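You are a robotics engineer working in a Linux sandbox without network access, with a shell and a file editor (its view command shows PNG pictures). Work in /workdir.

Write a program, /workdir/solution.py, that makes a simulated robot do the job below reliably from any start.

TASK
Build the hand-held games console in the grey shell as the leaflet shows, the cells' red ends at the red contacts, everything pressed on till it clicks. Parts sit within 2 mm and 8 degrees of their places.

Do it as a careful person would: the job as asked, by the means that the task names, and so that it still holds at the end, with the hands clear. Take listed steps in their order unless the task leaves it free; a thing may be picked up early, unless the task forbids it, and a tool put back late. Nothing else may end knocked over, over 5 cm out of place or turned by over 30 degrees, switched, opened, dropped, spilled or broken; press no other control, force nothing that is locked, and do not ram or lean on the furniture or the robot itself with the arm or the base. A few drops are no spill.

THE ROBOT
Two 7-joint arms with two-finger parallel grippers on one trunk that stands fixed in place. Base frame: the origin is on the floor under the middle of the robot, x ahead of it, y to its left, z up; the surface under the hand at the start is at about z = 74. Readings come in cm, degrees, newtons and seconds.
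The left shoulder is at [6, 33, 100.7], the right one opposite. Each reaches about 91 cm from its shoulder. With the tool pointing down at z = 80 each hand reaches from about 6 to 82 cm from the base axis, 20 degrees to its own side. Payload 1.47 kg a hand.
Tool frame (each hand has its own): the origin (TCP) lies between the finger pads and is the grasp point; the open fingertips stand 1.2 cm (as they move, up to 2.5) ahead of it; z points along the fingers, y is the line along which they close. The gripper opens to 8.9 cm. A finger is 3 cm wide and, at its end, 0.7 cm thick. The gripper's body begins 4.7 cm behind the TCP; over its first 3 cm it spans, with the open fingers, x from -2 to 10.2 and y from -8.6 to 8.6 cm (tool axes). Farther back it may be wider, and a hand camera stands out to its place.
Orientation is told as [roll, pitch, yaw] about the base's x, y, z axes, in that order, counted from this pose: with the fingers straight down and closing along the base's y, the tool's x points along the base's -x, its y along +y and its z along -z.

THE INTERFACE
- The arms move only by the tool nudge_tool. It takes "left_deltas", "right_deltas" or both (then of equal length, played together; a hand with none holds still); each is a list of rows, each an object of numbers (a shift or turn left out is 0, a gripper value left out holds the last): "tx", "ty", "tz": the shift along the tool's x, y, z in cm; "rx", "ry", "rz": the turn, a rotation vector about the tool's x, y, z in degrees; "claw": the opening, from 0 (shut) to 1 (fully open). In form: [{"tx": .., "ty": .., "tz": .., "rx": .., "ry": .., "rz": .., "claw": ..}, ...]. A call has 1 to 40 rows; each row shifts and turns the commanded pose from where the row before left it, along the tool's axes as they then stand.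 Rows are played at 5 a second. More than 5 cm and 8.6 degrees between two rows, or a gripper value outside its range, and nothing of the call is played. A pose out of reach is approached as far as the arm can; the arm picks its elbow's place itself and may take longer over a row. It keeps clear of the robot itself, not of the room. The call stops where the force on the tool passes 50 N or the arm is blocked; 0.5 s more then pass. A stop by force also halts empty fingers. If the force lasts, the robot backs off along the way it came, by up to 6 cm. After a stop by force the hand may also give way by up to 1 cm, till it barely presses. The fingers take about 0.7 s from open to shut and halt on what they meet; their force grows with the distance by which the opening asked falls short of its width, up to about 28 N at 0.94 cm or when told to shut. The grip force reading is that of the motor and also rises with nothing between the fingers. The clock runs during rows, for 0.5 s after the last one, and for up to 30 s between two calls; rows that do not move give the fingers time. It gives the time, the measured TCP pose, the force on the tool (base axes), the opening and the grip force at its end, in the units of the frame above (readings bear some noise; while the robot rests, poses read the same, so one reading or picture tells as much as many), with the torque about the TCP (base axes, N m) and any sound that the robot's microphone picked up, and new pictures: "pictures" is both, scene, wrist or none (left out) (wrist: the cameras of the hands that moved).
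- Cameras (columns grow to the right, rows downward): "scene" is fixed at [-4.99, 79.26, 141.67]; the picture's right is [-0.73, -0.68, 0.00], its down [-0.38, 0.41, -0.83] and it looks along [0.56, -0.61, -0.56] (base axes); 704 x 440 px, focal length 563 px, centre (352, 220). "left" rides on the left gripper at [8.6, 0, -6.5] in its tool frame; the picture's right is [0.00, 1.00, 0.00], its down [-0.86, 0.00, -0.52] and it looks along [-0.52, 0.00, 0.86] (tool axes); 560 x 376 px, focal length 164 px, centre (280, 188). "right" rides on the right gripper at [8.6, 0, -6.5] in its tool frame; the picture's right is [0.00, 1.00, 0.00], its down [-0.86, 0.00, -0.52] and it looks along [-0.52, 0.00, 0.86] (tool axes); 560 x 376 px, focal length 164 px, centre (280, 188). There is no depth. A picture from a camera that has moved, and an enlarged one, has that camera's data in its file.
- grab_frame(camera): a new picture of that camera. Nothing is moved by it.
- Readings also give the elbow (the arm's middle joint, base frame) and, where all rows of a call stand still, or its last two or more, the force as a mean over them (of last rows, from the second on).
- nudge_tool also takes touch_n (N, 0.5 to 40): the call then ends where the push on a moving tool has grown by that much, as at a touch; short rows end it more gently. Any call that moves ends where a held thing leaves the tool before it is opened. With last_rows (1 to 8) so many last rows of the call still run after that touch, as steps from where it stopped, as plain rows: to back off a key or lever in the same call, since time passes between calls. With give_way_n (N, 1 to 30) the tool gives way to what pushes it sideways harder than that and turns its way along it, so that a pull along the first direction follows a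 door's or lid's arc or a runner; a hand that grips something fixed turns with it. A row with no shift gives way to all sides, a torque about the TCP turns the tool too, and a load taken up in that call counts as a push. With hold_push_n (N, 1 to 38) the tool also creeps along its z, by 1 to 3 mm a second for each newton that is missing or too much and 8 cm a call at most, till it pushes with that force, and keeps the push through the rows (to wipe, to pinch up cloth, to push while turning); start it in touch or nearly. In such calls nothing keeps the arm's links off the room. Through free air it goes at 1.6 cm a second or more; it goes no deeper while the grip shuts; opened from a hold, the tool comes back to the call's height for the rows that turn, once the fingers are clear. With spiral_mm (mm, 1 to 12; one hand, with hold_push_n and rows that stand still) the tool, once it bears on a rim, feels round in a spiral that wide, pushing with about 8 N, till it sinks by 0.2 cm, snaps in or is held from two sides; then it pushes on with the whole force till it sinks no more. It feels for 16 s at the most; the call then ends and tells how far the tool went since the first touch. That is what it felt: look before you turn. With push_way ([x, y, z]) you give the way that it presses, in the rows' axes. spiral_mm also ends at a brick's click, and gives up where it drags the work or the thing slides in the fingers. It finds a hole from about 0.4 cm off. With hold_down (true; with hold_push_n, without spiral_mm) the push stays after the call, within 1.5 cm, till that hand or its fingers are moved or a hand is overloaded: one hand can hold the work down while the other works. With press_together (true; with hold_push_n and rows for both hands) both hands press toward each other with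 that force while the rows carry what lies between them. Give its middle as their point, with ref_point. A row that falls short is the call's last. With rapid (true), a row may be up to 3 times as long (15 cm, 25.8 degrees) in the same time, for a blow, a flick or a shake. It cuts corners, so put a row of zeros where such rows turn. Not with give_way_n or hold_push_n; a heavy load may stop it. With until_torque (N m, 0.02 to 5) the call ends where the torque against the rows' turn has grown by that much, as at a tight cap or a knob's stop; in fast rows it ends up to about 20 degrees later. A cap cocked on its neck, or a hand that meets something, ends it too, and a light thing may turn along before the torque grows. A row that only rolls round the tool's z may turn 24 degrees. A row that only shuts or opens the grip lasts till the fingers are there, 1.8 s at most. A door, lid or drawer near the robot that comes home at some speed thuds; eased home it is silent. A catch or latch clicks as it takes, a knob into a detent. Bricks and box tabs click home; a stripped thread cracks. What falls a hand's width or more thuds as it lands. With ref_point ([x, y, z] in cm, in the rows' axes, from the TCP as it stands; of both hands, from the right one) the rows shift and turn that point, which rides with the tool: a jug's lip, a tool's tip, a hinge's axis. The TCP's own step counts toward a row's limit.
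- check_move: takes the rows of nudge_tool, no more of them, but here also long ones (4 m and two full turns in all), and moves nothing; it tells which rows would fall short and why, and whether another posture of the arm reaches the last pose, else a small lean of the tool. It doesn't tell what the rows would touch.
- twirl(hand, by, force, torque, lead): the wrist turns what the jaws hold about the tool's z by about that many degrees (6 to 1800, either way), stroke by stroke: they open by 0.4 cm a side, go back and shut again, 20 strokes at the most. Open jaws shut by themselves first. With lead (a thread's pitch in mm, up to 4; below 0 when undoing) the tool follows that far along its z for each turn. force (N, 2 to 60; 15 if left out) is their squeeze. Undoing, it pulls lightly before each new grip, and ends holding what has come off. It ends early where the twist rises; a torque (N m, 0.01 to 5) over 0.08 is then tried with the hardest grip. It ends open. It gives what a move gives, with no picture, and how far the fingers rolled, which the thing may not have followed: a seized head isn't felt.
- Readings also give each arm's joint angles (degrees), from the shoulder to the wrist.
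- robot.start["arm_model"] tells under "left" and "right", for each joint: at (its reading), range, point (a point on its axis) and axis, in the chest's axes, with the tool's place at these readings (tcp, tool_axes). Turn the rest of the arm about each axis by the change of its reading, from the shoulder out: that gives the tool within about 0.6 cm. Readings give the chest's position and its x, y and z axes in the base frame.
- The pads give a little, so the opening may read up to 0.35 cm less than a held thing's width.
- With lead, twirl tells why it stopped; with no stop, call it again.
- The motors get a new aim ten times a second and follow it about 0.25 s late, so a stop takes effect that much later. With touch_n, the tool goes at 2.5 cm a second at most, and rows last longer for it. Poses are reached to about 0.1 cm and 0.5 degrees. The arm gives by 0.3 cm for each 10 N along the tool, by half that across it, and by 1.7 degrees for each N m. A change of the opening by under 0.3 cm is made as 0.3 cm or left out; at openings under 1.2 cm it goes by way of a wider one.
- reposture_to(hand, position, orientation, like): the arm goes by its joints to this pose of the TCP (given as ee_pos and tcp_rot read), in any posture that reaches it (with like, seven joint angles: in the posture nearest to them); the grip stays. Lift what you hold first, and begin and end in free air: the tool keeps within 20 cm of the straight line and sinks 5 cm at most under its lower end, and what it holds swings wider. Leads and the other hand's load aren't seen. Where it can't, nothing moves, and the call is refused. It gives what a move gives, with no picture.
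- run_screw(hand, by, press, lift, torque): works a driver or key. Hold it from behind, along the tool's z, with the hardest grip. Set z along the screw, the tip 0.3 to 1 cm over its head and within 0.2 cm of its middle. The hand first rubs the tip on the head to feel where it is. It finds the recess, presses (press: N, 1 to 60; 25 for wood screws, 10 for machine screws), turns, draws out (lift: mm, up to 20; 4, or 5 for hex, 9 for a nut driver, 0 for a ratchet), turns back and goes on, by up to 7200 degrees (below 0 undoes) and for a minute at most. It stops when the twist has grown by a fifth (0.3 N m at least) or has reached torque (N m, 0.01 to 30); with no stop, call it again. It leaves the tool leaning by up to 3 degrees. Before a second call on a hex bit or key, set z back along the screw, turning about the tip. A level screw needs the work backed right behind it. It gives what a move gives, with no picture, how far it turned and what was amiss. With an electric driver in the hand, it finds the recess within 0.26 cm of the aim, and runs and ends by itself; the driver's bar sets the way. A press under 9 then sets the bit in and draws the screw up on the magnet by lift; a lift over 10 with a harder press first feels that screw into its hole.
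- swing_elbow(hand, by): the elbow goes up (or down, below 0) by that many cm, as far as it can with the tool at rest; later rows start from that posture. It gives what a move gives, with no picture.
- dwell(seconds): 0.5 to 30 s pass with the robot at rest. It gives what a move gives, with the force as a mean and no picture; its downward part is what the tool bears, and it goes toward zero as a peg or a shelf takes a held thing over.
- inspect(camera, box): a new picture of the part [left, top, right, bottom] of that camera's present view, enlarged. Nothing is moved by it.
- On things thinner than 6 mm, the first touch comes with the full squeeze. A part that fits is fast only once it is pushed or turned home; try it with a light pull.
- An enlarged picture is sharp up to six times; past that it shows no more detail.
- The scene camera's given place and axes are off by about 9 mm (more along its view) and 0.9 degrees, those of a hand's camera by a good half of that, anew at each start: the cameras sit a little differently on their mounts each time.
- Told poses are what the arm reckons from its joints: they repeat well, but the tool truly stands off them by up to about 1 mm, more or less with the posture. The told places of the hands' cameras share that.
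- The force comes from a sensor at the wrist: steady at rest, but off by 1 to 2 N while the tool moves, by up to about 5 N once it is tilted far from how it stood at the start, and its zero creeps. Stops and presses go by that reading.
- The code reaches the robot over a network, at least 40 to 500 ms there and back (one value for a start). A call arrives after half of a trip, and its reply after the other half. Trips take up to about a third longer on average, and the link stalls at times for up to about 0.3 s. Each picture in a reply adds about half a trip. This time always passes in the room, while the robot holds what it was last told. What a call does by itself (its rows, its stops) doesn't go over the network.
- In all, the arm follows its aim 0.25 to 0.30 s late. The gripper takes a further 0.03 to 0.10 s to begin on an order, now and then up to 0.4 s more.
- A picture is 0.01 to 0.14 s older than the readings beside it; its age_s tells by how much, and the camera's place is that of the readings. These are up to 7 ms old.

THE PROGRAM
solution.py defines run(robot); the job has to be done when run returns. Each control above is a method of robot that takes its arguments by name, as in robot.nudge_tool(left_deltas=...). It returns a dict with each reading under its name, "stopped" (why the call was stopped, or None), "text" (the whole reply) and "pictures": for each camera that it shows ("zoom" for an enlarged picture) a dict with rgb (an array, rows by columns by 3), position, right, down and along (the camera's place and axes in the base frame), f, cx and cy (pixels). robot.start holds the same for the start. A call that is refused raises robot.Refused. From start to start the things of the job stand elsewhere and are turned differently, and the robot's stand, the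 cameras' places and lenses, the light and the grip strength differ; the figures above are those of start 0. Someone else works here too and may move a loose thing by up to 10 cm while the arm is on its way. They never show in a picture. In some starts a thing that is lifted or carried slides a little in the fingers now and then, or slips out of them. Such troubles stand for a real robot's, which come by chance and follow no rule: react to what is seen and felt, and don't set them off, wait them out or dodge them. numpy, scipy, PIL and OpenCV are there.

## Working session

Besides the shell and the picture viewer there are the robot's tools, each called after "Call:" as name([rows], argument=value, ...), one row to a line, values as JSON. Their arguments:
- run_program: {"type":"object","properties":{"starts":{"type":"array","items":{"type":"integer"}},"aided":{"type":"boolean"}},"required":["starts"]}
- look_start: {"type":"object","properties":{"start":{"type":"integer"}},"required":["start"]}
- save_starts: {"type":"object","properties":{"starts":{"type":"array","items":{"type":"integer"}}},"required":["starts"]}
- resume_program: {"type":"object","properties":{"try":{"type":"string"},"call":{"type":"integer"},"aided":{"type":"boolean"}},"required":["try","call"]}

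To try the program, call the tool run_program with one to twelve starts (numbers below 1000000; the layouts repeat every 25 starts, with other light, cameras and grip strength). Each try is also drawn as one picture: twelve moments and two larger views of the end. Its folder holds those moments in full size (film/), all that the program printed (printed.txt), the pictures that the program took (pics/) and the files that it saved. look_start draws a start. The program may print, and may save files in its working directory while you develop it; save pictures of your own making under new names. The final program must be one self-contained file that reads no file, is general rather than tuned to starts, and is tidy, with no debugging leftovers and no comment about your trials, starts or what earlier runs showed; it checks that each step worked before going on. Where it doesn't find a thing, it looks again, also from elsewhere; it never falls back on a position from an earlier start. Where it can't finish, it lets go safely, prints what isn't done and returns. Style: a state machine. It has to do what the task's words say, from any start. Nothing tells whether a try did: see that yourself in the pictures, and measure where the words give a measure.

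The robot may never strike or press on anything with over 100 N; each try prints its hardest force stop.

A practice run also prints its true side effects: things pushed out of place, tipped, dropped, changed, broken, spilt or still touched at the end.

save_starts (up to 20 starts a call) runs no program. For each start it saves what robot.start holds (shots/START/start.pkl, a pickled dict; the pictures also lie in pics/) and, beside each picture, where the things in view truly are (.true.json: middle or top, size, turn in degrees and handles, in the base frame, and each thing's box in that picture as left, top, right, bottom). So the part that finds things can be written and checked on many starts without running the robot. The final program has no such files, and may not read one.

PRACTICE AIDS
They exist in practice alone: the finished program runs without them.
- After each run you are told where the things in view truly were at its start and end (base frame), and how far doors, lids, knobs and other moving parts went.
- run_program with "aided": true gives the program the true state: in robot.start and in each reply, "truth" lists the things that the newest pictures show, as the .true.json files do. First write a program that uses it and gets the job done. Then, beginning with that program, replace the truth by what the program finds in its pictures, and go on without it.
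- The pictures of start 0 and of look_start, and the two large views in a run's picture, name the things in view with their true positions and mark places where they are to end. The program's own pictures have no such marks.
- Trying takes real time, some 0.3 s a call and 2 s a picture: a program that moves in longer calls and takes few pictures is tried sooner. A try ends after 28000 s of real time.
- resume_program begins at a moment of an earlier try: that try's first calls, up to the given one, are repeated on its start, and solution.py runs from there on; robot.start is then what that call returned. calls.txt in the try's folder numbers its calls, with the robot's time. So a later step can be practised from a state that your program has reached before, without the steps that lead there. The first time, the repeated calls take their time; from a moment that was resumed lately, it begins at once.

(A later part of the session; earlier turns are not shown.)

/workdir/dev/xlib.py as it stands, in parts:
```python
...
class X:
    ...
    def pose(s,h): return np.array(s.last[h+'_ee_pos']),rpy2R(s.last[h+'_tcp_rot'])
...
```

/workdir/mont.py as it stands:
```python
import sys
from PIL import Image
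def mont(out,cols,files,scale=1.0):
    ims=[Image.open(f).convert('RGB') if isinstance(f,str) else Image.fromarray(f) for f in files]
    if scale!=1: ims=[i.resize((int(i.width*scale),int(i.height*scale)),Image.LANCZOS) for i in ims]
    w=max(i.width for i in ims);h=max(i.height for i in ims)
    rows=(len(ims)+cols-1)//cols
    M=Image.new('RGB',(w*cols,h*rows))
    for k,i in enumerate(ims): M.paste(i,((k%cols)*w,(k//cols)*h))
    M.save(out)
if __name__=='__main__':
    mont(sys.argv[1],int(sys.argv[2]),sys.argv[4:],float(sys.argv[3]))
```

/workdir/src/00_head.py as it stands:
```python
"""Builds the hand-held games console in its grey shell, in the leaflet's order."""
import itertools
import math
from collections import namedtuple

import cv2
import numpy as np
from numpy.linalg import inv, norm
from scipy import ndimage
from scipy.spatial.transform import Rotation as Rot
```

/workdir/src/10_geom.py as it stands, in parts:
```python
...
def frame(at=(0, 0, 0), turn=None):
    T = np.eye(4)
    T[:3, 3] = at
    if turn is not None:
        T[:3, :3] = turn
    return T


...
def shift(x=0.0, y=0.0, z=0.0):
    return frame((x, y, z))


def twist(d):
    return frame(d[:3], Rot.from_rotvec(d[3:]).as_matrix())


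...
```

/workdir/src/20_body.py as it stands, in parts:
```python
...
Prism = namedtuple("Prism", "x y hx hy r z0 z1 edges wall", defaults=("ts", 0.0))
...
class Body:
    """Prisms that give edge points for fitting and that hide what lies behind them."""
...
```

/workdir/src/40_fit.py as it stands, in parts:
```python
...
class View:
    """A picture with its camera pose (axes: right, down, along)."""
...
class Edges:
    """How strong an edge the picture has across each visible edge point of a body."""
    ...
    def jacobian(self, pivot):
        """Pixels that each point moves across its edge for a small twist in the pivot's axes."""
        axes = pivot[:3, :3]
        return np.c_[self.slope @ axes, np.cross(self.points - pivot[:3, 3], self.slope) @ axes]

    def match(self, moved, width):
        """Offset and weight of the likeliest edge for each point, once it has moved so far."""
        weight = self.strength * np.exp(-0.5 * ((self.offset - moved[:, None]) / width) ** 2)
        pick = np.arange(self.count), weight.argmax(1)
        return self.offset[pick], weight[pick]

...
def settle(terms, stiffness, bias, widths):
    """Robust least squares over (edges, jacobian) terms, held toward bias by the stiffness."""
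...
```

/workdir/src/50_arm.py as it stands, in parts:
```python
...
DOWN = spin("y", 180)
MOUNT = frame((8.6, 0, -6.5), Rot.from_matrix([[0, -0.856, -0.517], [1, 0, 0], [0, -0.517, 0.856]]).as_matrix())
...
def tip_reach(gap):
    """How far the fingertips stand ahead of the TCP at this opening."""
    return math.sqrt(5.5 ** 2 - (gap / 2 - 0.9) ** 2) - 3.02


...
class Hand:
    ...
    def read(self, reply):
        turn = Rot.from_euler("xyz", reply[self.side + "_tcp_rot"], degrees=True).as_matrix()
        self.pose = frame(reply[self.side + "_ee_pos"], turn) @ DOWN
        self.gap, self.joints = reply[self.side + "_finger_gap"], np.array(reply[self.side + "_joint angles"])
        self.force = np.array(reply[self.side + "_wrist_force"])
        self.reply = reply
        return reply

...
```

View /workdir/v/a.png

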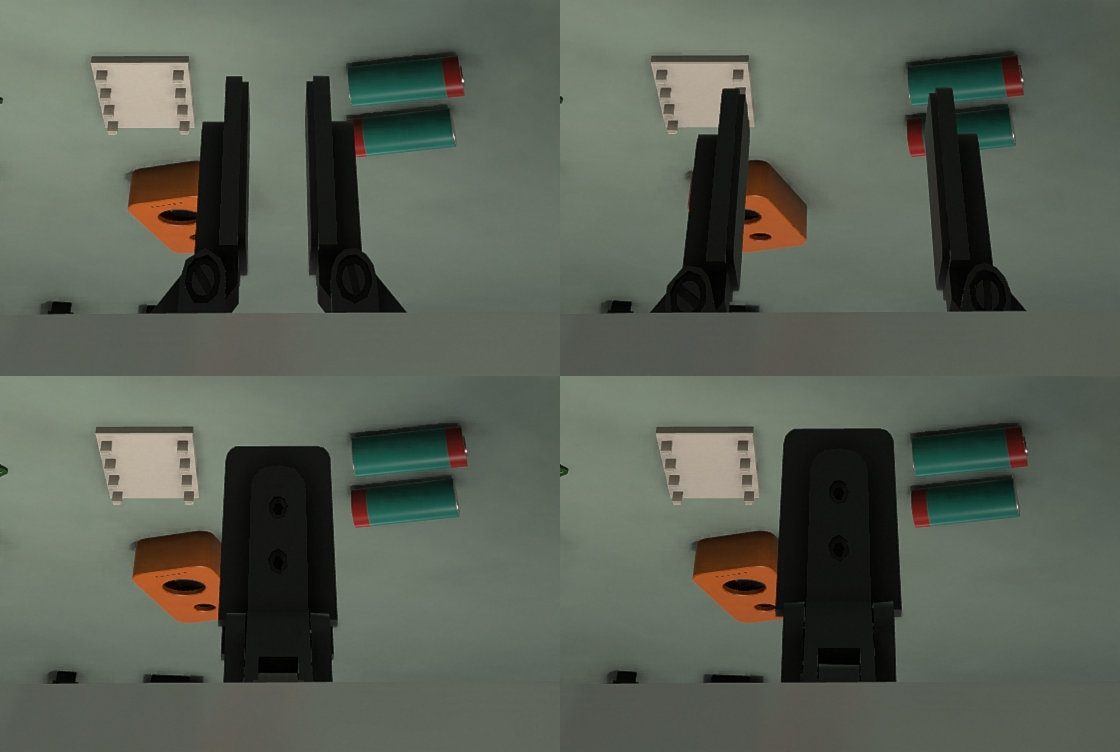

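View /workdir/v/b.png

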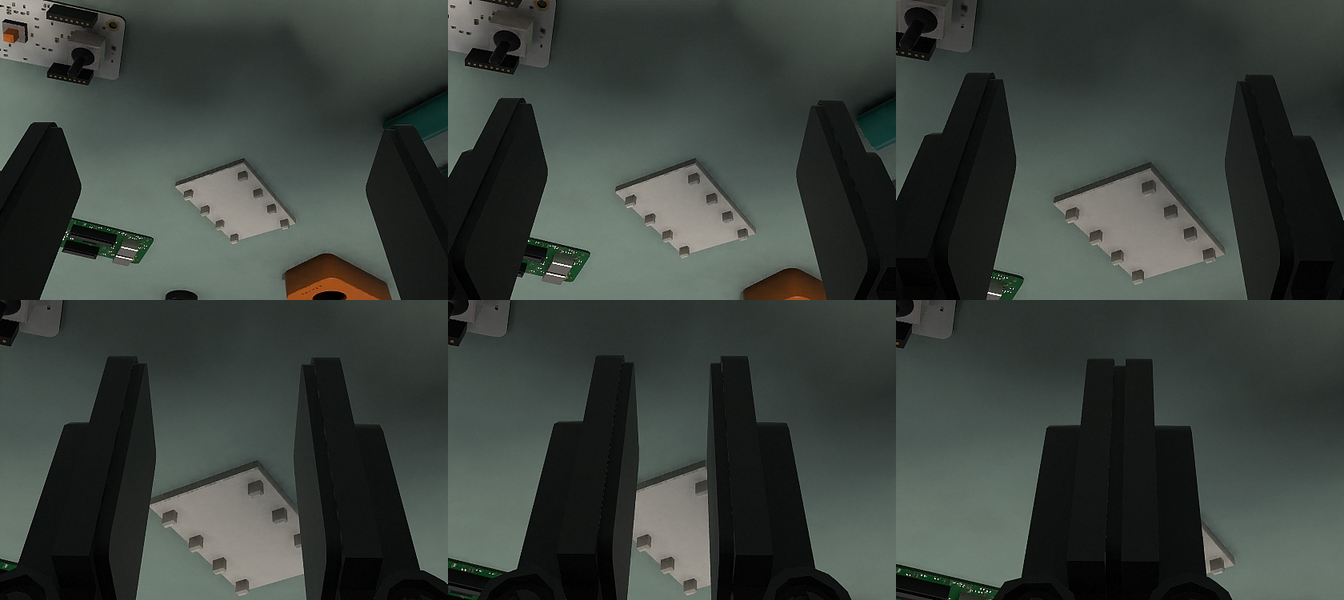

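View /workdir/v/c.png

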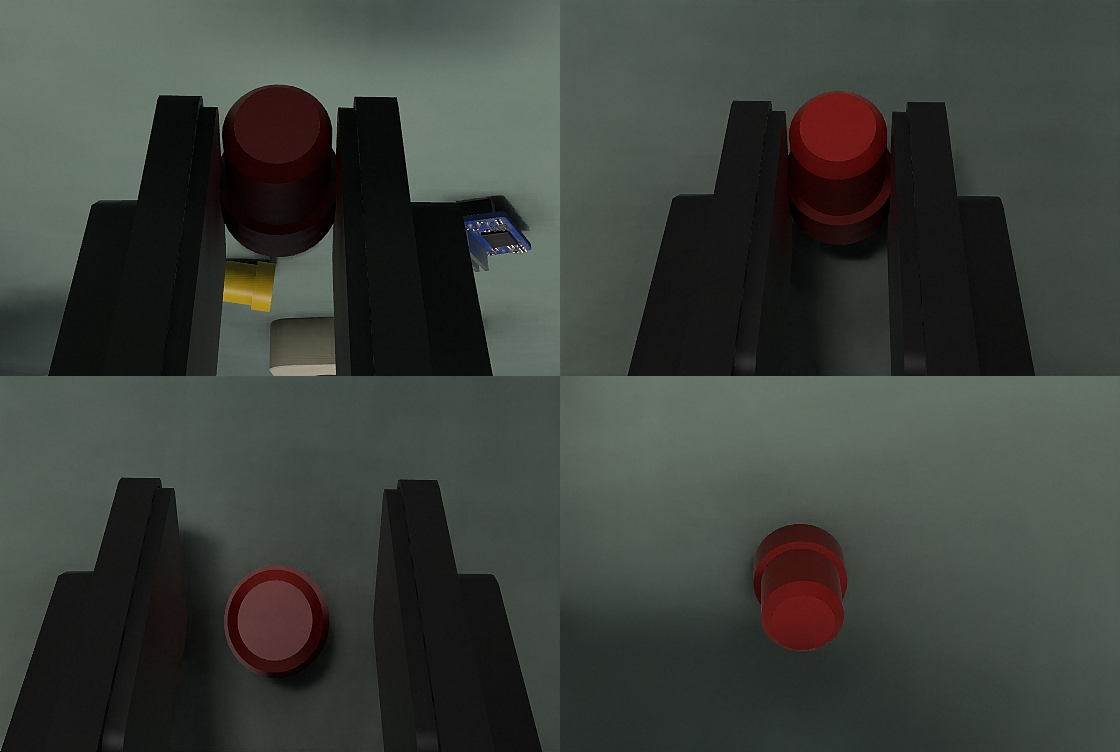

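View /workdir/start0/pics/000_scene.png

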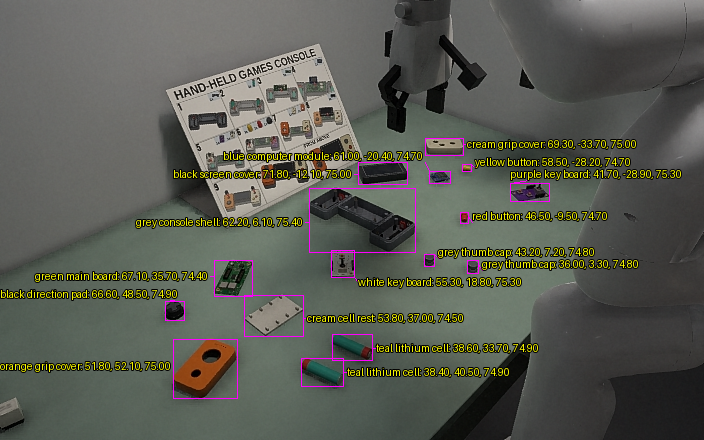

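```bash
cd /workdir && cat dims.py sift.py | head -90; python -c "
import pickle
L=pickle.load(open('runs/007_start0/log.pkl','rb'))
for i,(n,k,r) in enumerate(L):
    if 'left_elbow' in r and (i<14 or i>42): print(i,r['left_elbow'],r['left_joint angles'],r['right_elbow'],r['right_joint angles'])
print(L[17][2]['text']); print(L[17][2].keys())
print(L[0][2]['arm_model']['left'])
"
```

```text
import pickle,sys,time
for f in ('src/00_head.py','src/10_geom.py','src/20_body.py','src/40_fit.py','dev/m0.py'): exec(open(f).read())
from mont import mont
np.set_printoptions(precision=3,suppress=True,linewidth=150)
S=pickle.load(open('runs/006_start0/shots.pkl','rb')); C=pickle.load(open('cal006.pkl','rb'))
lying=shift(z=.69)@spin('y',97)@shift(z=-.95)
OBJ=[('shell',range(0,13),62.2,6.1,-177),('white',range(13,18),55.3,18.8,46),('main',range(18,23),67.1,35.7,126),('pad',range(23,28),66.6,48.5,-106),('orange',range(28,33),51.8,52.1,19),('rest',range(33,38),53.8,37,-90),('cell',range(38,43),38.4,40.5,14),('cap',range(43,48),36,3.3,0),('button',range(48,53),46.5,-9.5,127),
 ('purple',range(53,58),41.7,-28.9,150),('module',range(58,63),61,-20.4,-119),('button',range(63,68),58.5,-28.2,-147),('cream',range(68,72),69.3,-33.7,134),('screen',range(72,74),71.8,-12.1,-125)]
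REST={'cell':shift(z=.92)@spin('y',90),'button':lying}
G=(255*(np.arange(256)/255)**0.6).astype('u1')
def draw(v,e):
    im=np.ascontiguousarray(G[v.rgb]); o,w=e.match(np.zeros(e.count),1.5)
    for p,k in zip(e.uv,w): cv2.circle(im,tuple((p*16).astype(int)),20,(0,255,0) if k>.4 else (255,0,255),-1,cv2.LINE_AA,4)
    return im
if __name__=='__main__':
  ims={};poses={}
  for n,idx,x,y,yaw in OBJ:
    B=Body(M[n],.2); best=None
    for dy in (range(0,360,20) if n=='button' else (0,180) if n=='cell' else (0,)):
        T=shift(x,y,74)@spin('z',yaw+dy)@REST.get(n,np.eye(4)); i=idx[0]
        f=fit(View(S[i],twist(C[S[i]['hand']])),B,T,shift(x,y,74),(.6,.6,0,0,0,10 if n=='button' else 3),(1,1,0,0,0,10))
        if best is None or f.score>best.score: best=f
    for i in idx:
        v=View(S[i],twist(C[S[i]['hand']])); t=time.time()
        f=fit(v,B,best.pose,shift(x,y,74),(.6,.6,0,0,0,3),(1,1,.3,0,0,10))
        print(n,i,f.pose[:3,3],'%.1f'%heading(f.pose[:3,2 if n in REST else 0]),'%.2f'%f.score,f.count,'%.2fs'%(time.time()-t),'%.4f'%v.grain)
        ims[i]=draw(v,Edges(v,B,f.pose,.1)); poses[i]=f.pose
  pickle.dump(poses,open('poses006.pkl','wb'))
  mont('v/a.png',4,[ims[i] for i in (0,1,6,10,14,15,19,20,24,25,29,34,39,44,49,50,54,59,60,72)],.85)
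import numpy as np,cv2,pickle
from scipy.optimize import least_squares
from scipy.spatial.transform import Rotation as Rot
from mont import mont
S=pickle.load(open('runs/006_start0/shots.pkl','rb'))
def cam(P,c):
    R=Rot.from_matrix(np.array([P['right'],P['down'],P['along']]).T).as_matrix()
    return R@Rot.from_rotvec(c[3:]).as_matrix(),P['position']+R@c[:3]
def proj(P,c,X):
    R,t=cam(P,c); v=(X-t)@R
    return v[...,:2]/v[...,2:]*P['f']+[P['cx'],P['cy']]
def back(P,c,uv,z):
    R,t=cam(P,c); d=np.c_[(uv-[P['cx'],P['cy']])/P['f'],np.ones(len(uv))]@R.T
    return t+d*((z-t[2])/d[:,2])[:,None]
def rect(P,c,ctr,yaw,z,hx,hy,res):
    u,v=np.meshgrid(np.arange(-hx,hx,res),np.arange(hy,-hy,-res)); a=np.radians(yaw)
    X=np.stack([ctr[0]+u*np.cos(a)-v*np.sin(a),ctr[1]+u*np.sin(a)+v*np.cos(a),0*u+z],-1)
    uv=proj(P,c,X)-.5
    return cv2.remap(P['rgb'],uv[...,0].astype('f'),uv[...,1].astype('f'),cv2.INTER_CUBIC),X
if __name__=='__main__':
  out={}
  for h,groups in (('left',[(range(13,18),(55.3,18.8),74.16),(range(18,23),(67.1,35.7),74.16)]),('right',[(range(53,58),(41.7,-28.9),74.16),(range(58,63),(61,-20.4),74.6)])):
    c=np.zeros(6)
    for it in range(3):
      M=[]
      for gi,(idx,ctr,z) in enumerate(groups):
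        F={}
        for i in idx:
            im,X=rect(S[i],c,ctr,0,z,6,6,0.015)
            g=cv2.createCLAHE(3).apply(cv2.cvtColor(im,cv2.COLOR_RGB2GRAY))
            k,d=cv2.SIFT_create(contrastThreshold=0.02).detectAndCompute(g,None)
            p=np.array([a.pt for a in k]); W=np.c_[ctr[0]-6+p[:,0]*.015,ctr[1]+6-p[:,1]*.015,np.full(len(p),z)]
            F[i]=(W,d,proj(S[i],c,W))
        for i in idx:
          for j in idx:
            if j<=i: continue
            m=[a for a,b in cv2.BFMatcher().knnMatch(F[i][1],F[j][1],k=2) if a.distance<.8*b.distance]
            a=[q.queryIdx for q in m];b=[q.trainIdx for q in m]
            if len(a)<8: continue
            A,inl=cv2.estimateAffine2D(F[i][0][a,:2].astype('f'),F[j][0][b,:2].astype('f'),ransacReprojThreshold=0.04)
            inl=inl.ravel()>0
            if inl.sum()>=8 and np.abs(A[:,:2]-np.eye(2)).max()<.15: M.append((i,j,F[i][2][a][inl],F[j][2][b][inl],gi))
      def res(x): return np.concatenate([(back(S[i],x[:6],a,(74.16,x[6])[g and h=='right'])-back(S[j],x[:6],b,(74.16,x[6])[g and h=='right']))[:,:2].ravel() for i,j,a,b,g in M])
      r=least_squares(res,np.r_[c,74.6],loss='soft_l1',f_scale=.02); c=r.x[:6]
      print(h,len(M),len(r.fun),np.round(c[:3],3),np.round(np.degrees(c[3:]),3),r.x[6],np.median(np.abs(r.fun)))
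    out[h]=c
  pickle.dump(out,open('cal006.pkl','wb'))
0 [7.2, 33.4, 130.39] [41.0, -8.7, -12.1, 110.7, -1.8, 77.9, -150.6] [2.8, -38.5, 129.81] [38.7, -20.8, -25.9, 126.6, -9.3, 72.5, -162.9]
1 [7.2, 33.4, 130.39] [41.0, -8.7, -12.1, 110.6, -1.8, 77.9, -150.6] [9.23, -31.6, 130.29] [21.0, -3.3, 2.0, 128.8, 0.1, 54.5, 112.9]
2 [13.09, 28.11, 129.19] [39.0, 6.6, -7.1, 124.3, 1.1, 49.1, -58.7] [9.23, -31.6, 130.29] [21.0, -3.3, 2.0, 128.8, 0.1, 54.5, 112.9]
3 [13.09, 28.11, 129.19] [39.0, 6.6, -7.1, 124.3, 1.1, 49.1, -58.6] [9.23, -31.6, 130.29] [21.0, -3.3, 2.0, 128.8, 0.1, 54.5, 112.9]
5 [13.09, 28.11, 129.19] [39.0, 6.6, -7.1, 124.3, 1.1, 49.1, -58.6] [9.23, -31.6, 130.29] [21.0, -3.3, 2.0, 128.8, 0.1, 54.5, 112.9]
7 [13.0, 27.89, 129.21] [42.2, 6.9, -10.4, 123.9, 1.6, 49.6, 30.5] [9.23, -31.6, 130.29] [21.0, -3.3, 2.0, 128.8, 0.1, 54.5, 112.9]
8 [13.0, 27.89, 129.21] [42.1, 6.8, -10.4, 123.9, 1.6, 49.6, 30.4] [9.23, -31.6, 130.29] [21.0, -3.3, 2.0, 128.8, 0.1, 54.5, 112.9]
10 [13.0, 27.89, 129.21] [42.1, 6.8, -10.4, 123.9, 1.6, 49.6, 30.4] [9.23, -31.6, 130.29] [21.0, -3.3, 2.0, 128.8, 0.1, 54.5, 112.9]
12 [13.0, 27.89, 129.21] [42.1, 6.8, -10.4, 123.9, 1.6, 49.6, 30.4] [6.9, -35.19, 130.38] [27.5, -9.6, -26.6, 129.2, -4.5, 59.5, -136.3]
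13 [11.5, 31.4, 129.89] [27.5, 1.0, -12.2, 139.1, 0.5, 39.6, -105.0] [6.9, -35.19, 130.38] [27.5, -9.5, -26.5, 129.1, -4.5, 59.5, -136.2]
43 [11.67, 31.29, 129.91] [27.1, 1.4, -11.7, 138.6, 0.5, 40.1, -105.1] [6.9, -35.19, 130.38] [27.5, -9.5, -26.5, 129.1, -4.5, 59.5, -136.2]
44 [27.19, 30.61, 121.5] [10.7, 35.9, -16.7, 89.6, 11.6, 56.3, -99.7] [6.9, -35.19, 130.38] [27.5, -9.5, -26.5, 129.1, -4.5, 59.5, -136.2]
45 [26.4, 30.21, 122.21] [11.2, 33.8, -13.9, 110.0, 19.5, 22.9, -106.3] [6.9, -35.19, 130.38] [27.5, -9.5, -26.5, 129.1, -4.5, 59.5, -136.2]
46 [26.71, 30.31, 121.89] [10.8, 34.6, -13.4, 110.1, 19.7, 22.0, -106.5] [6.9, -35.19, 130.38] [27.5, -9.5, -26.5, 129.1, -4.5, 59.5, -136.2]
47 [24.51, 30.51, 123.89] [11.3, 28.8, -12.9, 120.1, 19.7, 17.4, -107.3] [6.9, -35.19, 130.38] [27.5, -9.5, -26.5, 129.1, -4.5, 59.5, -136.2]
48 [21.2, 30.79, 126.2] [14.0, 21.2, -16.9, 119.8, 14.4, 25.2, -103.1] [6.9, -35.19, 130.38] [27.5, -9.5, -26.5, 129.1, -4.5, 59.5, -136.2]
50 [20.31, 34.99, 126.7] [0.8, 19.5, -24.7, 116.1, 11.3, 46.6, -120.4] [6.9, -35.19, 130.38] [27.5, -9.5, -26.5, 129.1, -4.5, 59.5, -136.2]
51 [20.12, 36.2, 126.72] [-7.7, 19.1, -14.4, 130.7, 31.2, 19.4, -139.4] [6.9, -35.19, 130.38] [27.5, -9.5, -26.5, 129.1, -4.5, 59.5, -136.2]
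52 [20.4, 36.39, 126.5] [-8.3, 19.9, -13.7, 130.5, 32.0, 18.9, -140.2] [6.9, -35.19, 130.38] [27.5, -9.5, -26.5, 129.1, -4.5, 59.5, -136.2]
53 [18.01, 36.4, 127.69] [-10.3, 14.7, -12.9, 138.1, 33.6, 16.3, -144.0] [6.9, -35.19, 130.38] [27.5, -9.5, -26.5, 129.1, -4.5, 59.5, -136.2]
54 [13.29, 35.61, 129.39] [-6.7, 5.2, -18.8, 138.2, 19.4, 24.6, -132.2] [6.9, -35.19, 130.38] [27.5, -9.5, -26.5, 129.1, -4.5, 59.5, -136.2]
56 [20.3, 18.7, 122.62] [45.8, 32.5, -3.2, 93.5, 2.0, 53.9, 168.4] [6.9, -35.19, 130.38] [27.4, -9.5, -26.5, 129.2, -4.5, 59.5, -136.2]
58 [17.91, 19.51, 124.41] [49.0, 27.0, -1.6, 121.6, 18.1, 10.1, 156.9] [6.9, -35.19, 130.38] [27.5, -9.5, -26.5, 129.1, -4.5, 59.5, -136.2]
59 [18.61, 18.62, 123.51] [49.0, 29.9, -1.2, 121.4, 18.6, 7.2, 156.4] [6.9, -35.19, 130.38] [27.4, -9.5, -26.5, 129.1, -4.5, 59.5, -136.2]
60 [18.61, 18.62, 123.51] [49.0, 29.9, -1.2, 121.4, 18.7, 7.2, 156.4] [6.9, -35.19, 130.38] [27.4, -9.5, -26.5, 129.1, -4.5, 59.5, -136.2]
61 [16.71, 20.11, 125.31] [51.7, 24.2, -4.5, 122.0, 17.1, 12.5, 158.3] [6.9, -35.19, 130.38] [27.4, -9.5, -26.5, 129.1, -4.5, 59.5, -136.2]
63 [25.0, 18.2, 118.2] [41.6, 44.2, -16.6, 85.9, 6.3, 104.6, 172.1] [6.9, -35.19, 130.38] [27.4, -9.5, -26.5, 129.2, -4.5, 59.5, -136.2]
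64 [26.39, 17.3, 115.61] [40.9, 50.1, -15.9, 85.7, 7.5, 98.9, 171.5] [6.9, -35.19, 130.38] [27.4, -9.5, -26.5, 129.1, -4.5, 59.5, -136.2]
65 [26.29, 17.3, 115.71] [41.0, 49.9, -16.0, 85.9, 7.5, 98.7, 171.6] [6.9, -35.19, 130.38] [27.4, -9.5, -26.5, 129.1, -4.5, 59.5, -136.2]
67 [26.29, 17.3, 115.71] [41.0, 49.9, -16.0, 85.9, 7.5, 98.7, 171.6] [6.9, -35.19, 130.38] [27.4, -9.5, -26.5, 129.1, -4.5, 59.5, -136.2]
69 [27.42, 17.19, 114.0] [39.5, 53.7, -15.8, 74.4, 7.6, 106.2, 171.9] [6.9, -35.19, 130.38] [27.4, -9.6, -26.5, 129.2, -4.6, 59.5, -136.2]
70 [10.8, 30.59, 130.01] [8.2, 0.3, 18.4, 141.8, 0.0, 37.7, -93.2] [6.9, -35.19, 130.38] [27.4, -9.5, -26.5, 129.1, -4.5, 59.5, -136.2]
72 [26.4, 23.0, 120.01] [25.9, 39.5, 1.2, 84.0, -0.7, 56.6, 29.9] [6.9, -35.19, 130.38] [27.4, -9.5, -26.5, 129.2, -4.5, 59.5, -136.2]
73 [27.7, 22.1, 117.89] [26.3, 44.6, 0.9, 85.8, -1.2, 49.6, 30.3] [6.9, -35.19, 130.38] [27.4, -9.5, -26.4, 129.1, -4.5, 59.5, -136.2]
74 [27.68, 22.21, 117.92] [26.3, 44.5, 0.9, 85.9, -1.2, 49.5, 30.3] [6.9, -35.19, 130.38] [27.4, -9.5, -26.5, 129.1, -4.5, 59.5, -136.2]
75 [26.9, 22.62, 119.18] [26.3, 41.4, 1.0, 85.1, -1.1, 53.5, 30.2] [6.9, -35.19, 130.38] [27.4, -9.5, -26.5, 129.1, -4.5, 59.5, -136.2]
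76 [25.51, 23.99, 121.3] [21.6, 36.3, 13.7, 95.2, -10.3, 49.9, -17.9] [6.9, -35.19, 130.38] [27.4, -9.5, -26.5, 129.2, -4.5, 59.5, -136.2]
77 [26.52, 23.41, 120.01] [22.1, 39.7, 12.9, 95.8, -11.5, 45.6, -17.6] [6.9, -35.19, 130.38] [27.4, -9.5, -26.4, 129.1, -4.5, 59.5, -136.2]
78 [26.52, 23.41, 120.01] [22.1, 39.7, 12.9, 95.8, -11.5, 45.5, -17.6] [6.9, -35.19, 130.38] [27.4, -9.5, -26.4, 129.1, -4.5, 59.5, -136.2]
79 [24.0, 24.7, 122.9] [20.9, 32.0, 14.6, 94.1, -9.3, 54.8, -19.0] [6.9, -35.19, 130.38] [27.4, -9.5, -26.4, 129.1, -4.5, 59.5, -136.2]
time: 26.5
left_ee_pos: [45.96, 21.99, 75.16]
left_tcp_rot: [0.0, 0.0, 60.1]
left_wrist_force: [-0.2, 0.0, 0.7]
left_torque: [0.04, 0.05, 0.0]
left_finger_gap: 8.89
left_grasp_force: 0.5
left_joint angles: [31.7, 15.3, -15.1, 140.5, 9.5, 25.0, -111.4]
left_elbow: [17.5, 27.52, 127.57]
right_ee_pos: [47.87, -32.99, 94.97]
right_tcp_rot: [0.3, 0.2, -40.2]
right_wrist_force: [0.2, 0.1, 0.1]
right_torque: [-0.01, 0.03, 0.0]
right_finger_gap: 8.89
right_grasp_force: 0.0
right_joint angles: [27.5, -9.5, -26.5, 129.1, -4.5, 59.5, -136.2]
right_elbow: [6.9, -35.19, 130.38]
left joints allow a turn about the tool's z of: [70.0, -320.0]
chest position: [-0.01, 0.02, 100.69]
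chest axes: [[1.0, 0.0, 0.0], [0.0, 1.0, 0.0], [0.0, 0.0, 1.0]]
stopped in row 11 (left hand): the force on the tool changed by as much as was asked; the commanded pose now lies on the row's line, as far along as the tool got
dict_keys(['stopped', 'text', 'time', 'left_ee_pos', 'left_tcp_rot', 'left_wrist_force', 'left_torque', 'left_finger_gap', 'left_grasp_force', 'left_joint angles', 'left_elbow', 'right_ee_pos', 'right_tcp_rot', 'right_wrist_force', 'right_torque', 'right_finger_gap', 'right_grasp_force', 'right_joint angles', 'right_elbow', "left joints allow a turn about the tool's z of", 'chest position', 'chest axes', 'stopped in row 11 (left hand)', 'truth', 'pictures'])
{'at': [41.02, -8.67, -12.13, 110.66, -1.81, 77.93, -150.57], 'range': [[-175.0, 175.0], [-116.0, 118.0], [-175.0, 175.0], [-3.0, 181.0], [-175.0, 175.0], [-95.0, 178.0], [-175.0, 175.0]], 'point': [[6.0, 33.0, 0.0], [6.0, 33.0, 0.0], [2.67, 35.9, 28.97], [7.22, 33.4, 29.74], [37.93, 16.37, 30.09], [37.93, 16.37, 30.09], [44.53, 12.64, 20.37]], 'axis': [[0.0, 0.0, -1.0], [0.6563, 0.7545, 0.0], [0.1137, -0.0989, -0.9886], [0.4849, 0.874, -0.0317], [-0.8515, 0.4801, 0.2109], [0.491, 0.8712, -0.0008], [0.0021, -0.0002, 1.0]], 'slides': [False, False, False, False, False, False, False], 'tcp': [44.5, 12.65, 5.39], 'tool_axes': [[-1.0, -0.0005, 0.0021], [-0.0005, 1.0, 0.0002], [-0.0021, 0.0002, -1.0]]}
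```

```bash
cd /workdir && cat > lib.py <<'EOF'
import pickle,sys,time,glob,json
for f in sorted(glob.glob('/workdir/src/[0-8]*.py')): exec(compile(open(f).read(),f,'exec'))
from mont import mont
np.set_printoptions(precision=3,suppress=True,linewidth=170)
GAM=(255*(np.arange(256)/255)**0.6).astype('u1')
def draw(v,es,im=None):
    im=np.ascontiguousarray(GAM[v.rgb]) if im is None else im
    for e in es if isinstance(es,list) else [es]:
        if not e.count: continue
        o,w=e.match(np.zeros(e.count),1.5)
        for p,k in zip(e.uv,w): cv2.circle(im,tuple((p*16).astype(int)),18,(0,255,0) if k>.4 else (255,0,255),-1,cv2.LINE_AA,4)
    return im
def runlog(n):
    d=glob.glob('/workdir/runs/%03d_*'%n)[0]; return pickle.load(open(d+'/log.pkl','rb'))
def toolpose(r,side):
    return frame(r[side+'_ee_pos'],Rot.from_euler('xyz',r[side+'_tcp_rot'],degrees=True).as_matrix())@DOWN
def dimjac(e,P,pose):
    J=np.zeros((e.count,len(P),7)); g=e.slope@pose[:3,:3]
    for j,(row,s) in enumerate(zip(e.rows,g)):
        k=int(row[6]); p=P[k]; L=int(row[7]); d=row[:2]-(p.x,p.y)
        if L: n=np.array([row[4],-row[3]])
        else:
            n=d-np.sign(d)*(p.hx-p.r,p.hy-p.r); n=n/(norm(n)+1e-9)
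        J[j,k,0],J[j,k,1]=s[0],s[1]
        if L==ord('i'): J[j,k,6]=-s[:2]@n
        if p.r==p.hx==p.hy: J[j,k,2]=s[:2]@n
        else:
            J[j,k,2]=s[0]*np.sign(d[0]); J[j,k,3]=s[1]*np.sign(d[1])
        if L==ord('b'): J[j,k,4]=s[2]
        elif L: J[j,k,5]=s[2]
    return J.reshape(e.count,-1)
EOF
cat > t.py <<'EOF'
from lib import *
L=runlog(7); C=pickle.load(open('cal006.pkl','rb'))
off={s:L[0][2]['pictures'][s]['position']-(toolpose(L[0][2],s)@MOUNT)[:3,3] for s in ('left','right')}
P=[Prism(0,-2.9,1.42,2.8,.35,0,.22,'bs'),Prism(0,-2.8,1.5,2.8,.4,.22,.72,'tbs'),Prism(0,-3.9,.8,3,.6,.72,1.3,'ts')]
def fp(gap,s): return shift(0,s*gap/2,tip_reach(gap))@frame(turn=np.array([[-s,0,0],[0,0,1],[0,s,0]]).T)
D=[]
for i in (15,20,25,30,35,40,4,6,9,11):
    side=L[i][1]['camera']; p=L[i][2]['pictures']['zoom']; v=View(dict(p,position=p['position']-off[side]),twist(C[side]))
    T=v.told@inv(MOUNT) if side=='left' else toolpose(L[i-1][2],'left')
    D.append((v,T,L[i-1][2]['left_finger_gap'],side))
B=Body(P,.2); ims=[]
for v,T,g,side in D:
    ims.append(draw(v,[Edges(v,B,T@fp(g,s),.1,[(B,T@fp(g,-s))]) for s in (1,-1)]))
mont('v/a.png',3,ims)
EOF
python t.py
```

```text
(no output)
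```

View /workdir/v/a.png

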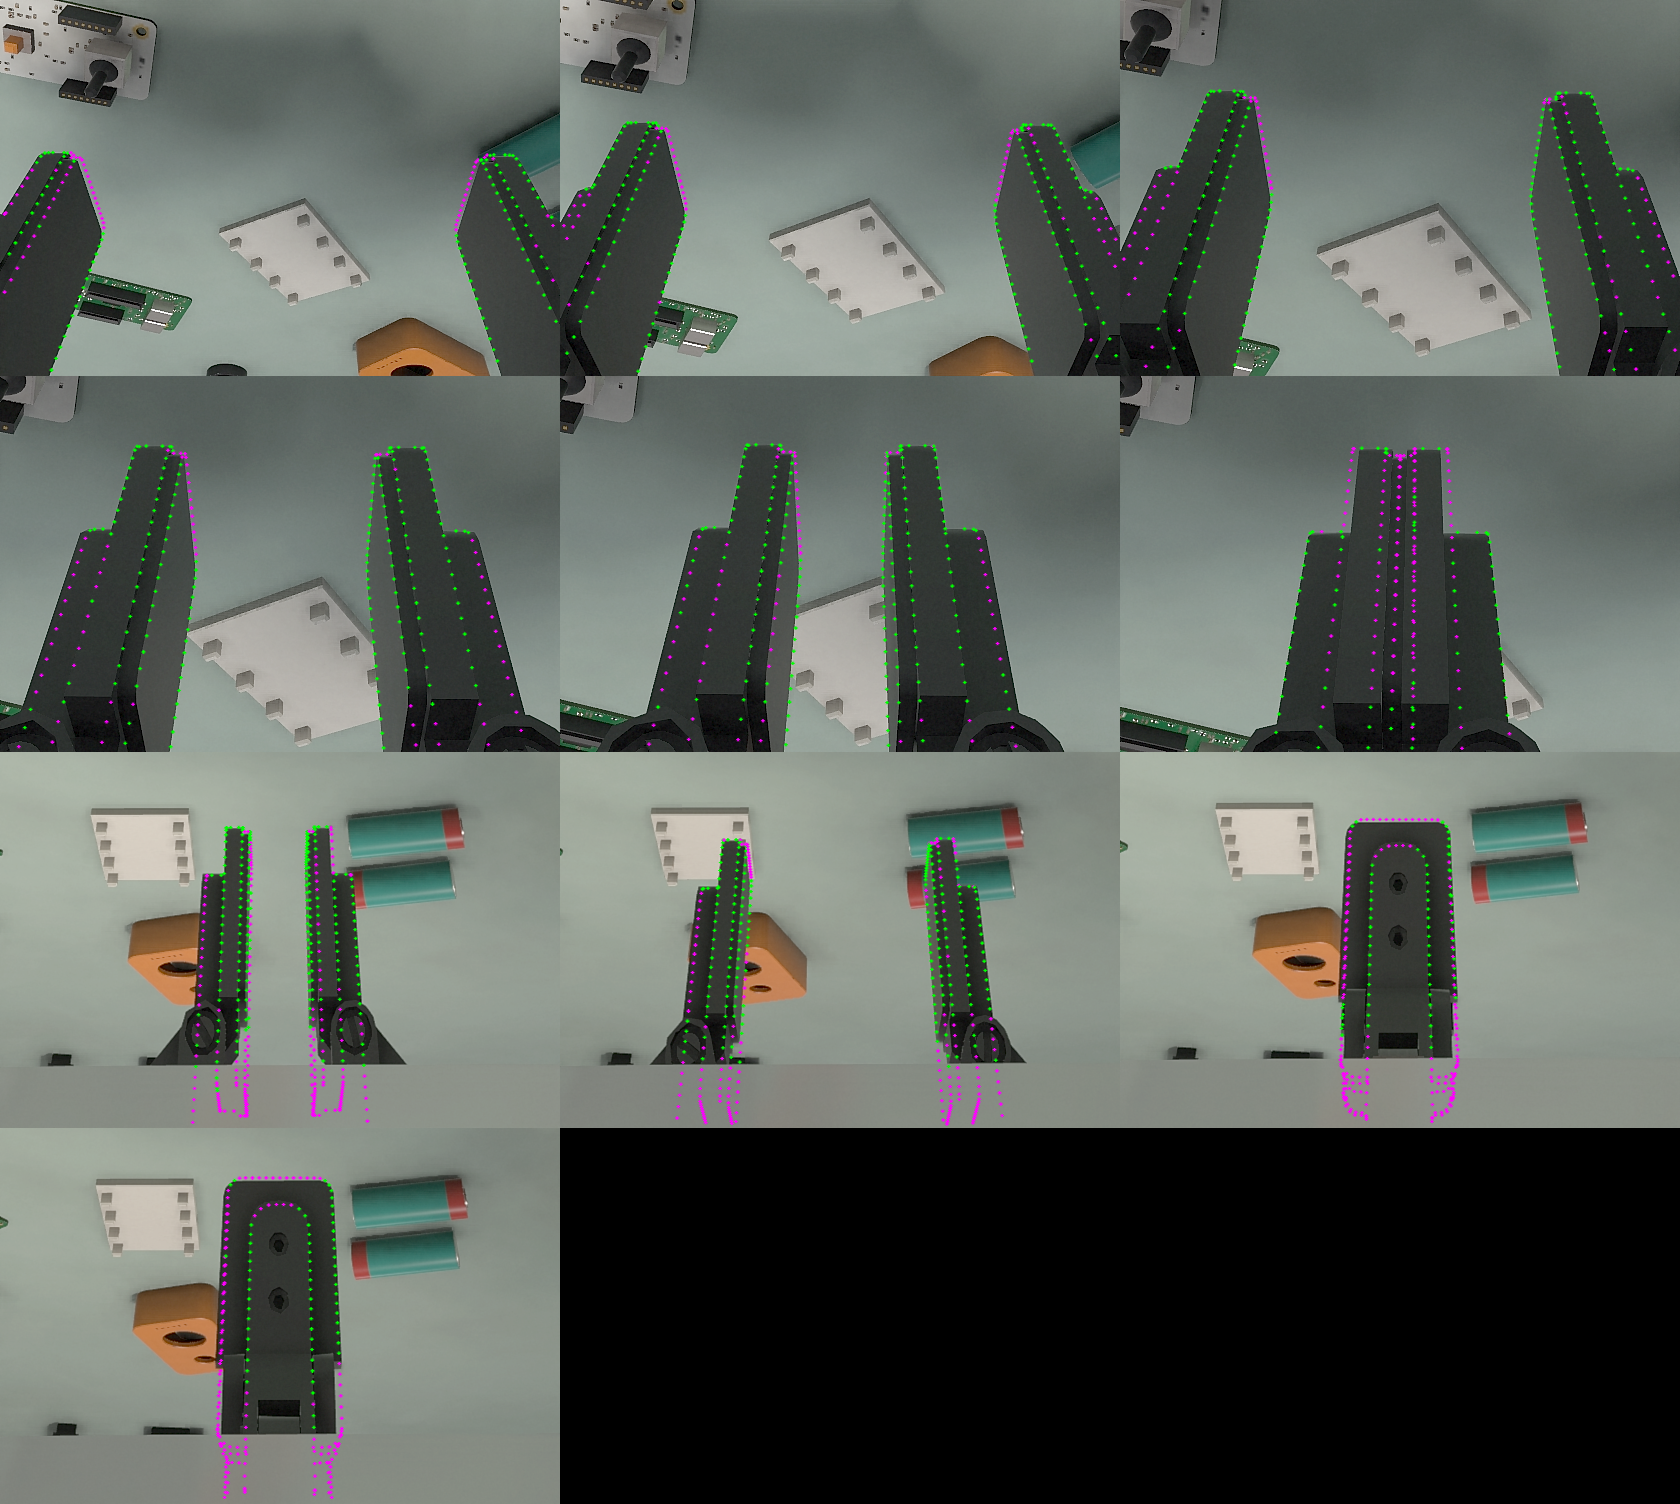

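```bash
cd /workdir && cat > t.py <<'EOF'
from lib import *
L=runlog(7); C=pickle.load(open('cal006.pkl','rb'))
off={s:L[0][2]['pictures'][s]['position']-(toolpose(L[0][2],s)@MOUNT)[:3,3] for s in ('left','right')}
P=[Prism(0,-3.1,1.42,3,.35,0.02,.22,'bs'),Prism(0,-3,1.5,3,.4,.22,.72,'tbs'),Prism(0,-3.9,.85,3,.65,.72,1.35,'ts')]
def fp(gap,s): return shift(0,s*gap/2,tip_reach(gap))@frame(turn=np.array([[-s,0,0],[0,0,1],[0,s,0]]).T)
D=[]
for i in (15,20,25,30,35,4,6,9,11):
    side=L[i][1]['camera']; p=L[i][2]['pictures']['zoom']; v=View(dict(p,position=p['position']-off[side]),twist(C[side]))
    T=v.told@inv(MOUNT) if side=='left' else toolpose(L[i-1][2],'left')
    D.append([v,T,L[i-1][2]['left_finger_gap'],side,np.zeros(4)])
def mk(P):
    B=Body(P,.12); e0=B.edges
    B.edges=lambda eye:(lambda r:r[r[:,1]>-3.6])(e0(eye))
    return B
for w in (4,3,2,1.5,1.2,1,1):
    B=mk(P); nd=21; N=nd+4*len(D); terms=[]; ims=[]
    for k,(v,T,g,side,d) in enumerate(D):
        es=[]
        for s in (1,-1):
            pose=T@shift(*d[:3])@fp(g+d[3],s)
            e=Edges(v,B,pose,.2,[(B,T@shift(*d[:3])@fp(g+d[3],-s))]); es.append(e)
            if not e.count: continue
            J=np.zeros((e.count,N)); J[:,:nd]=dimjac(e,P,pose); j=e.jacobian(T)[:,:3]; J[:,nd+4*k:nd+4*k+3]=j; J[:,nd+4*k+3]=j[:,1]*s/2; terms.append((e,J))
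        ims.append(draw(v,es))
    st=np.r_[np.full(nd,1/.1**2),np.concatenate([[1/.002**2 if d[3]=='left' else 10,10,1/.01**2 if d[3]=='left' else 10,1/.01**2] for d in D])]
    st[0:21:7]=1e9; st[3:21:7]=1e9
    x=settle(terms,st,np.r_[np.zeros(nd),np.concatenate([-d[4] for d in D])],(w,w))
    for k,p in enumerate(P):
        a=x[7*k:7*k+7]; P[k]=p._replace(y=p.y+a[1],hx=p.hx+a[2],z0=p.z0+a[4],z1=p.z1+a[5])
    for k,d in enumerate(D): d[4]=d[4]+x[nd+4*k:nd+4*k+4]
for p in P: print(np.array(p[:7]))
for d in D: print(d[2],d[4])
mont('v/a.png',3,ims)
EOF
python t.py
```

```text
[ 0.    -3.229  1.465  3.     0.35   0.01   0.22 ]
[ 0.    -3.118  1.594  3.     0.4    0.204  0.704]
[ 0.    -3.901  0.807  3.     0.65   0.72   1.393]
8.84 [ 0.    -0.008 -0.     0.009]
6.97 [-0.001 -0.007 -0.001 -0.018]
4.97 [-0.001 -0.006 -0.001 -0.018]
2.96 [ 0.    -0.004  0.001 -0.008]
1.43 [ 0.001 -0.004  0.002  0.017]
1.77 [-0.309 -0.033  0.156  0.01 ]
5.56 [-0.05  -0.036  0.065  0.007]
1.77 [ 0.04  -0.226  0.138 -0.   ]
5.56 [ 0.033 -0.166  0.117 -0.   ]
```

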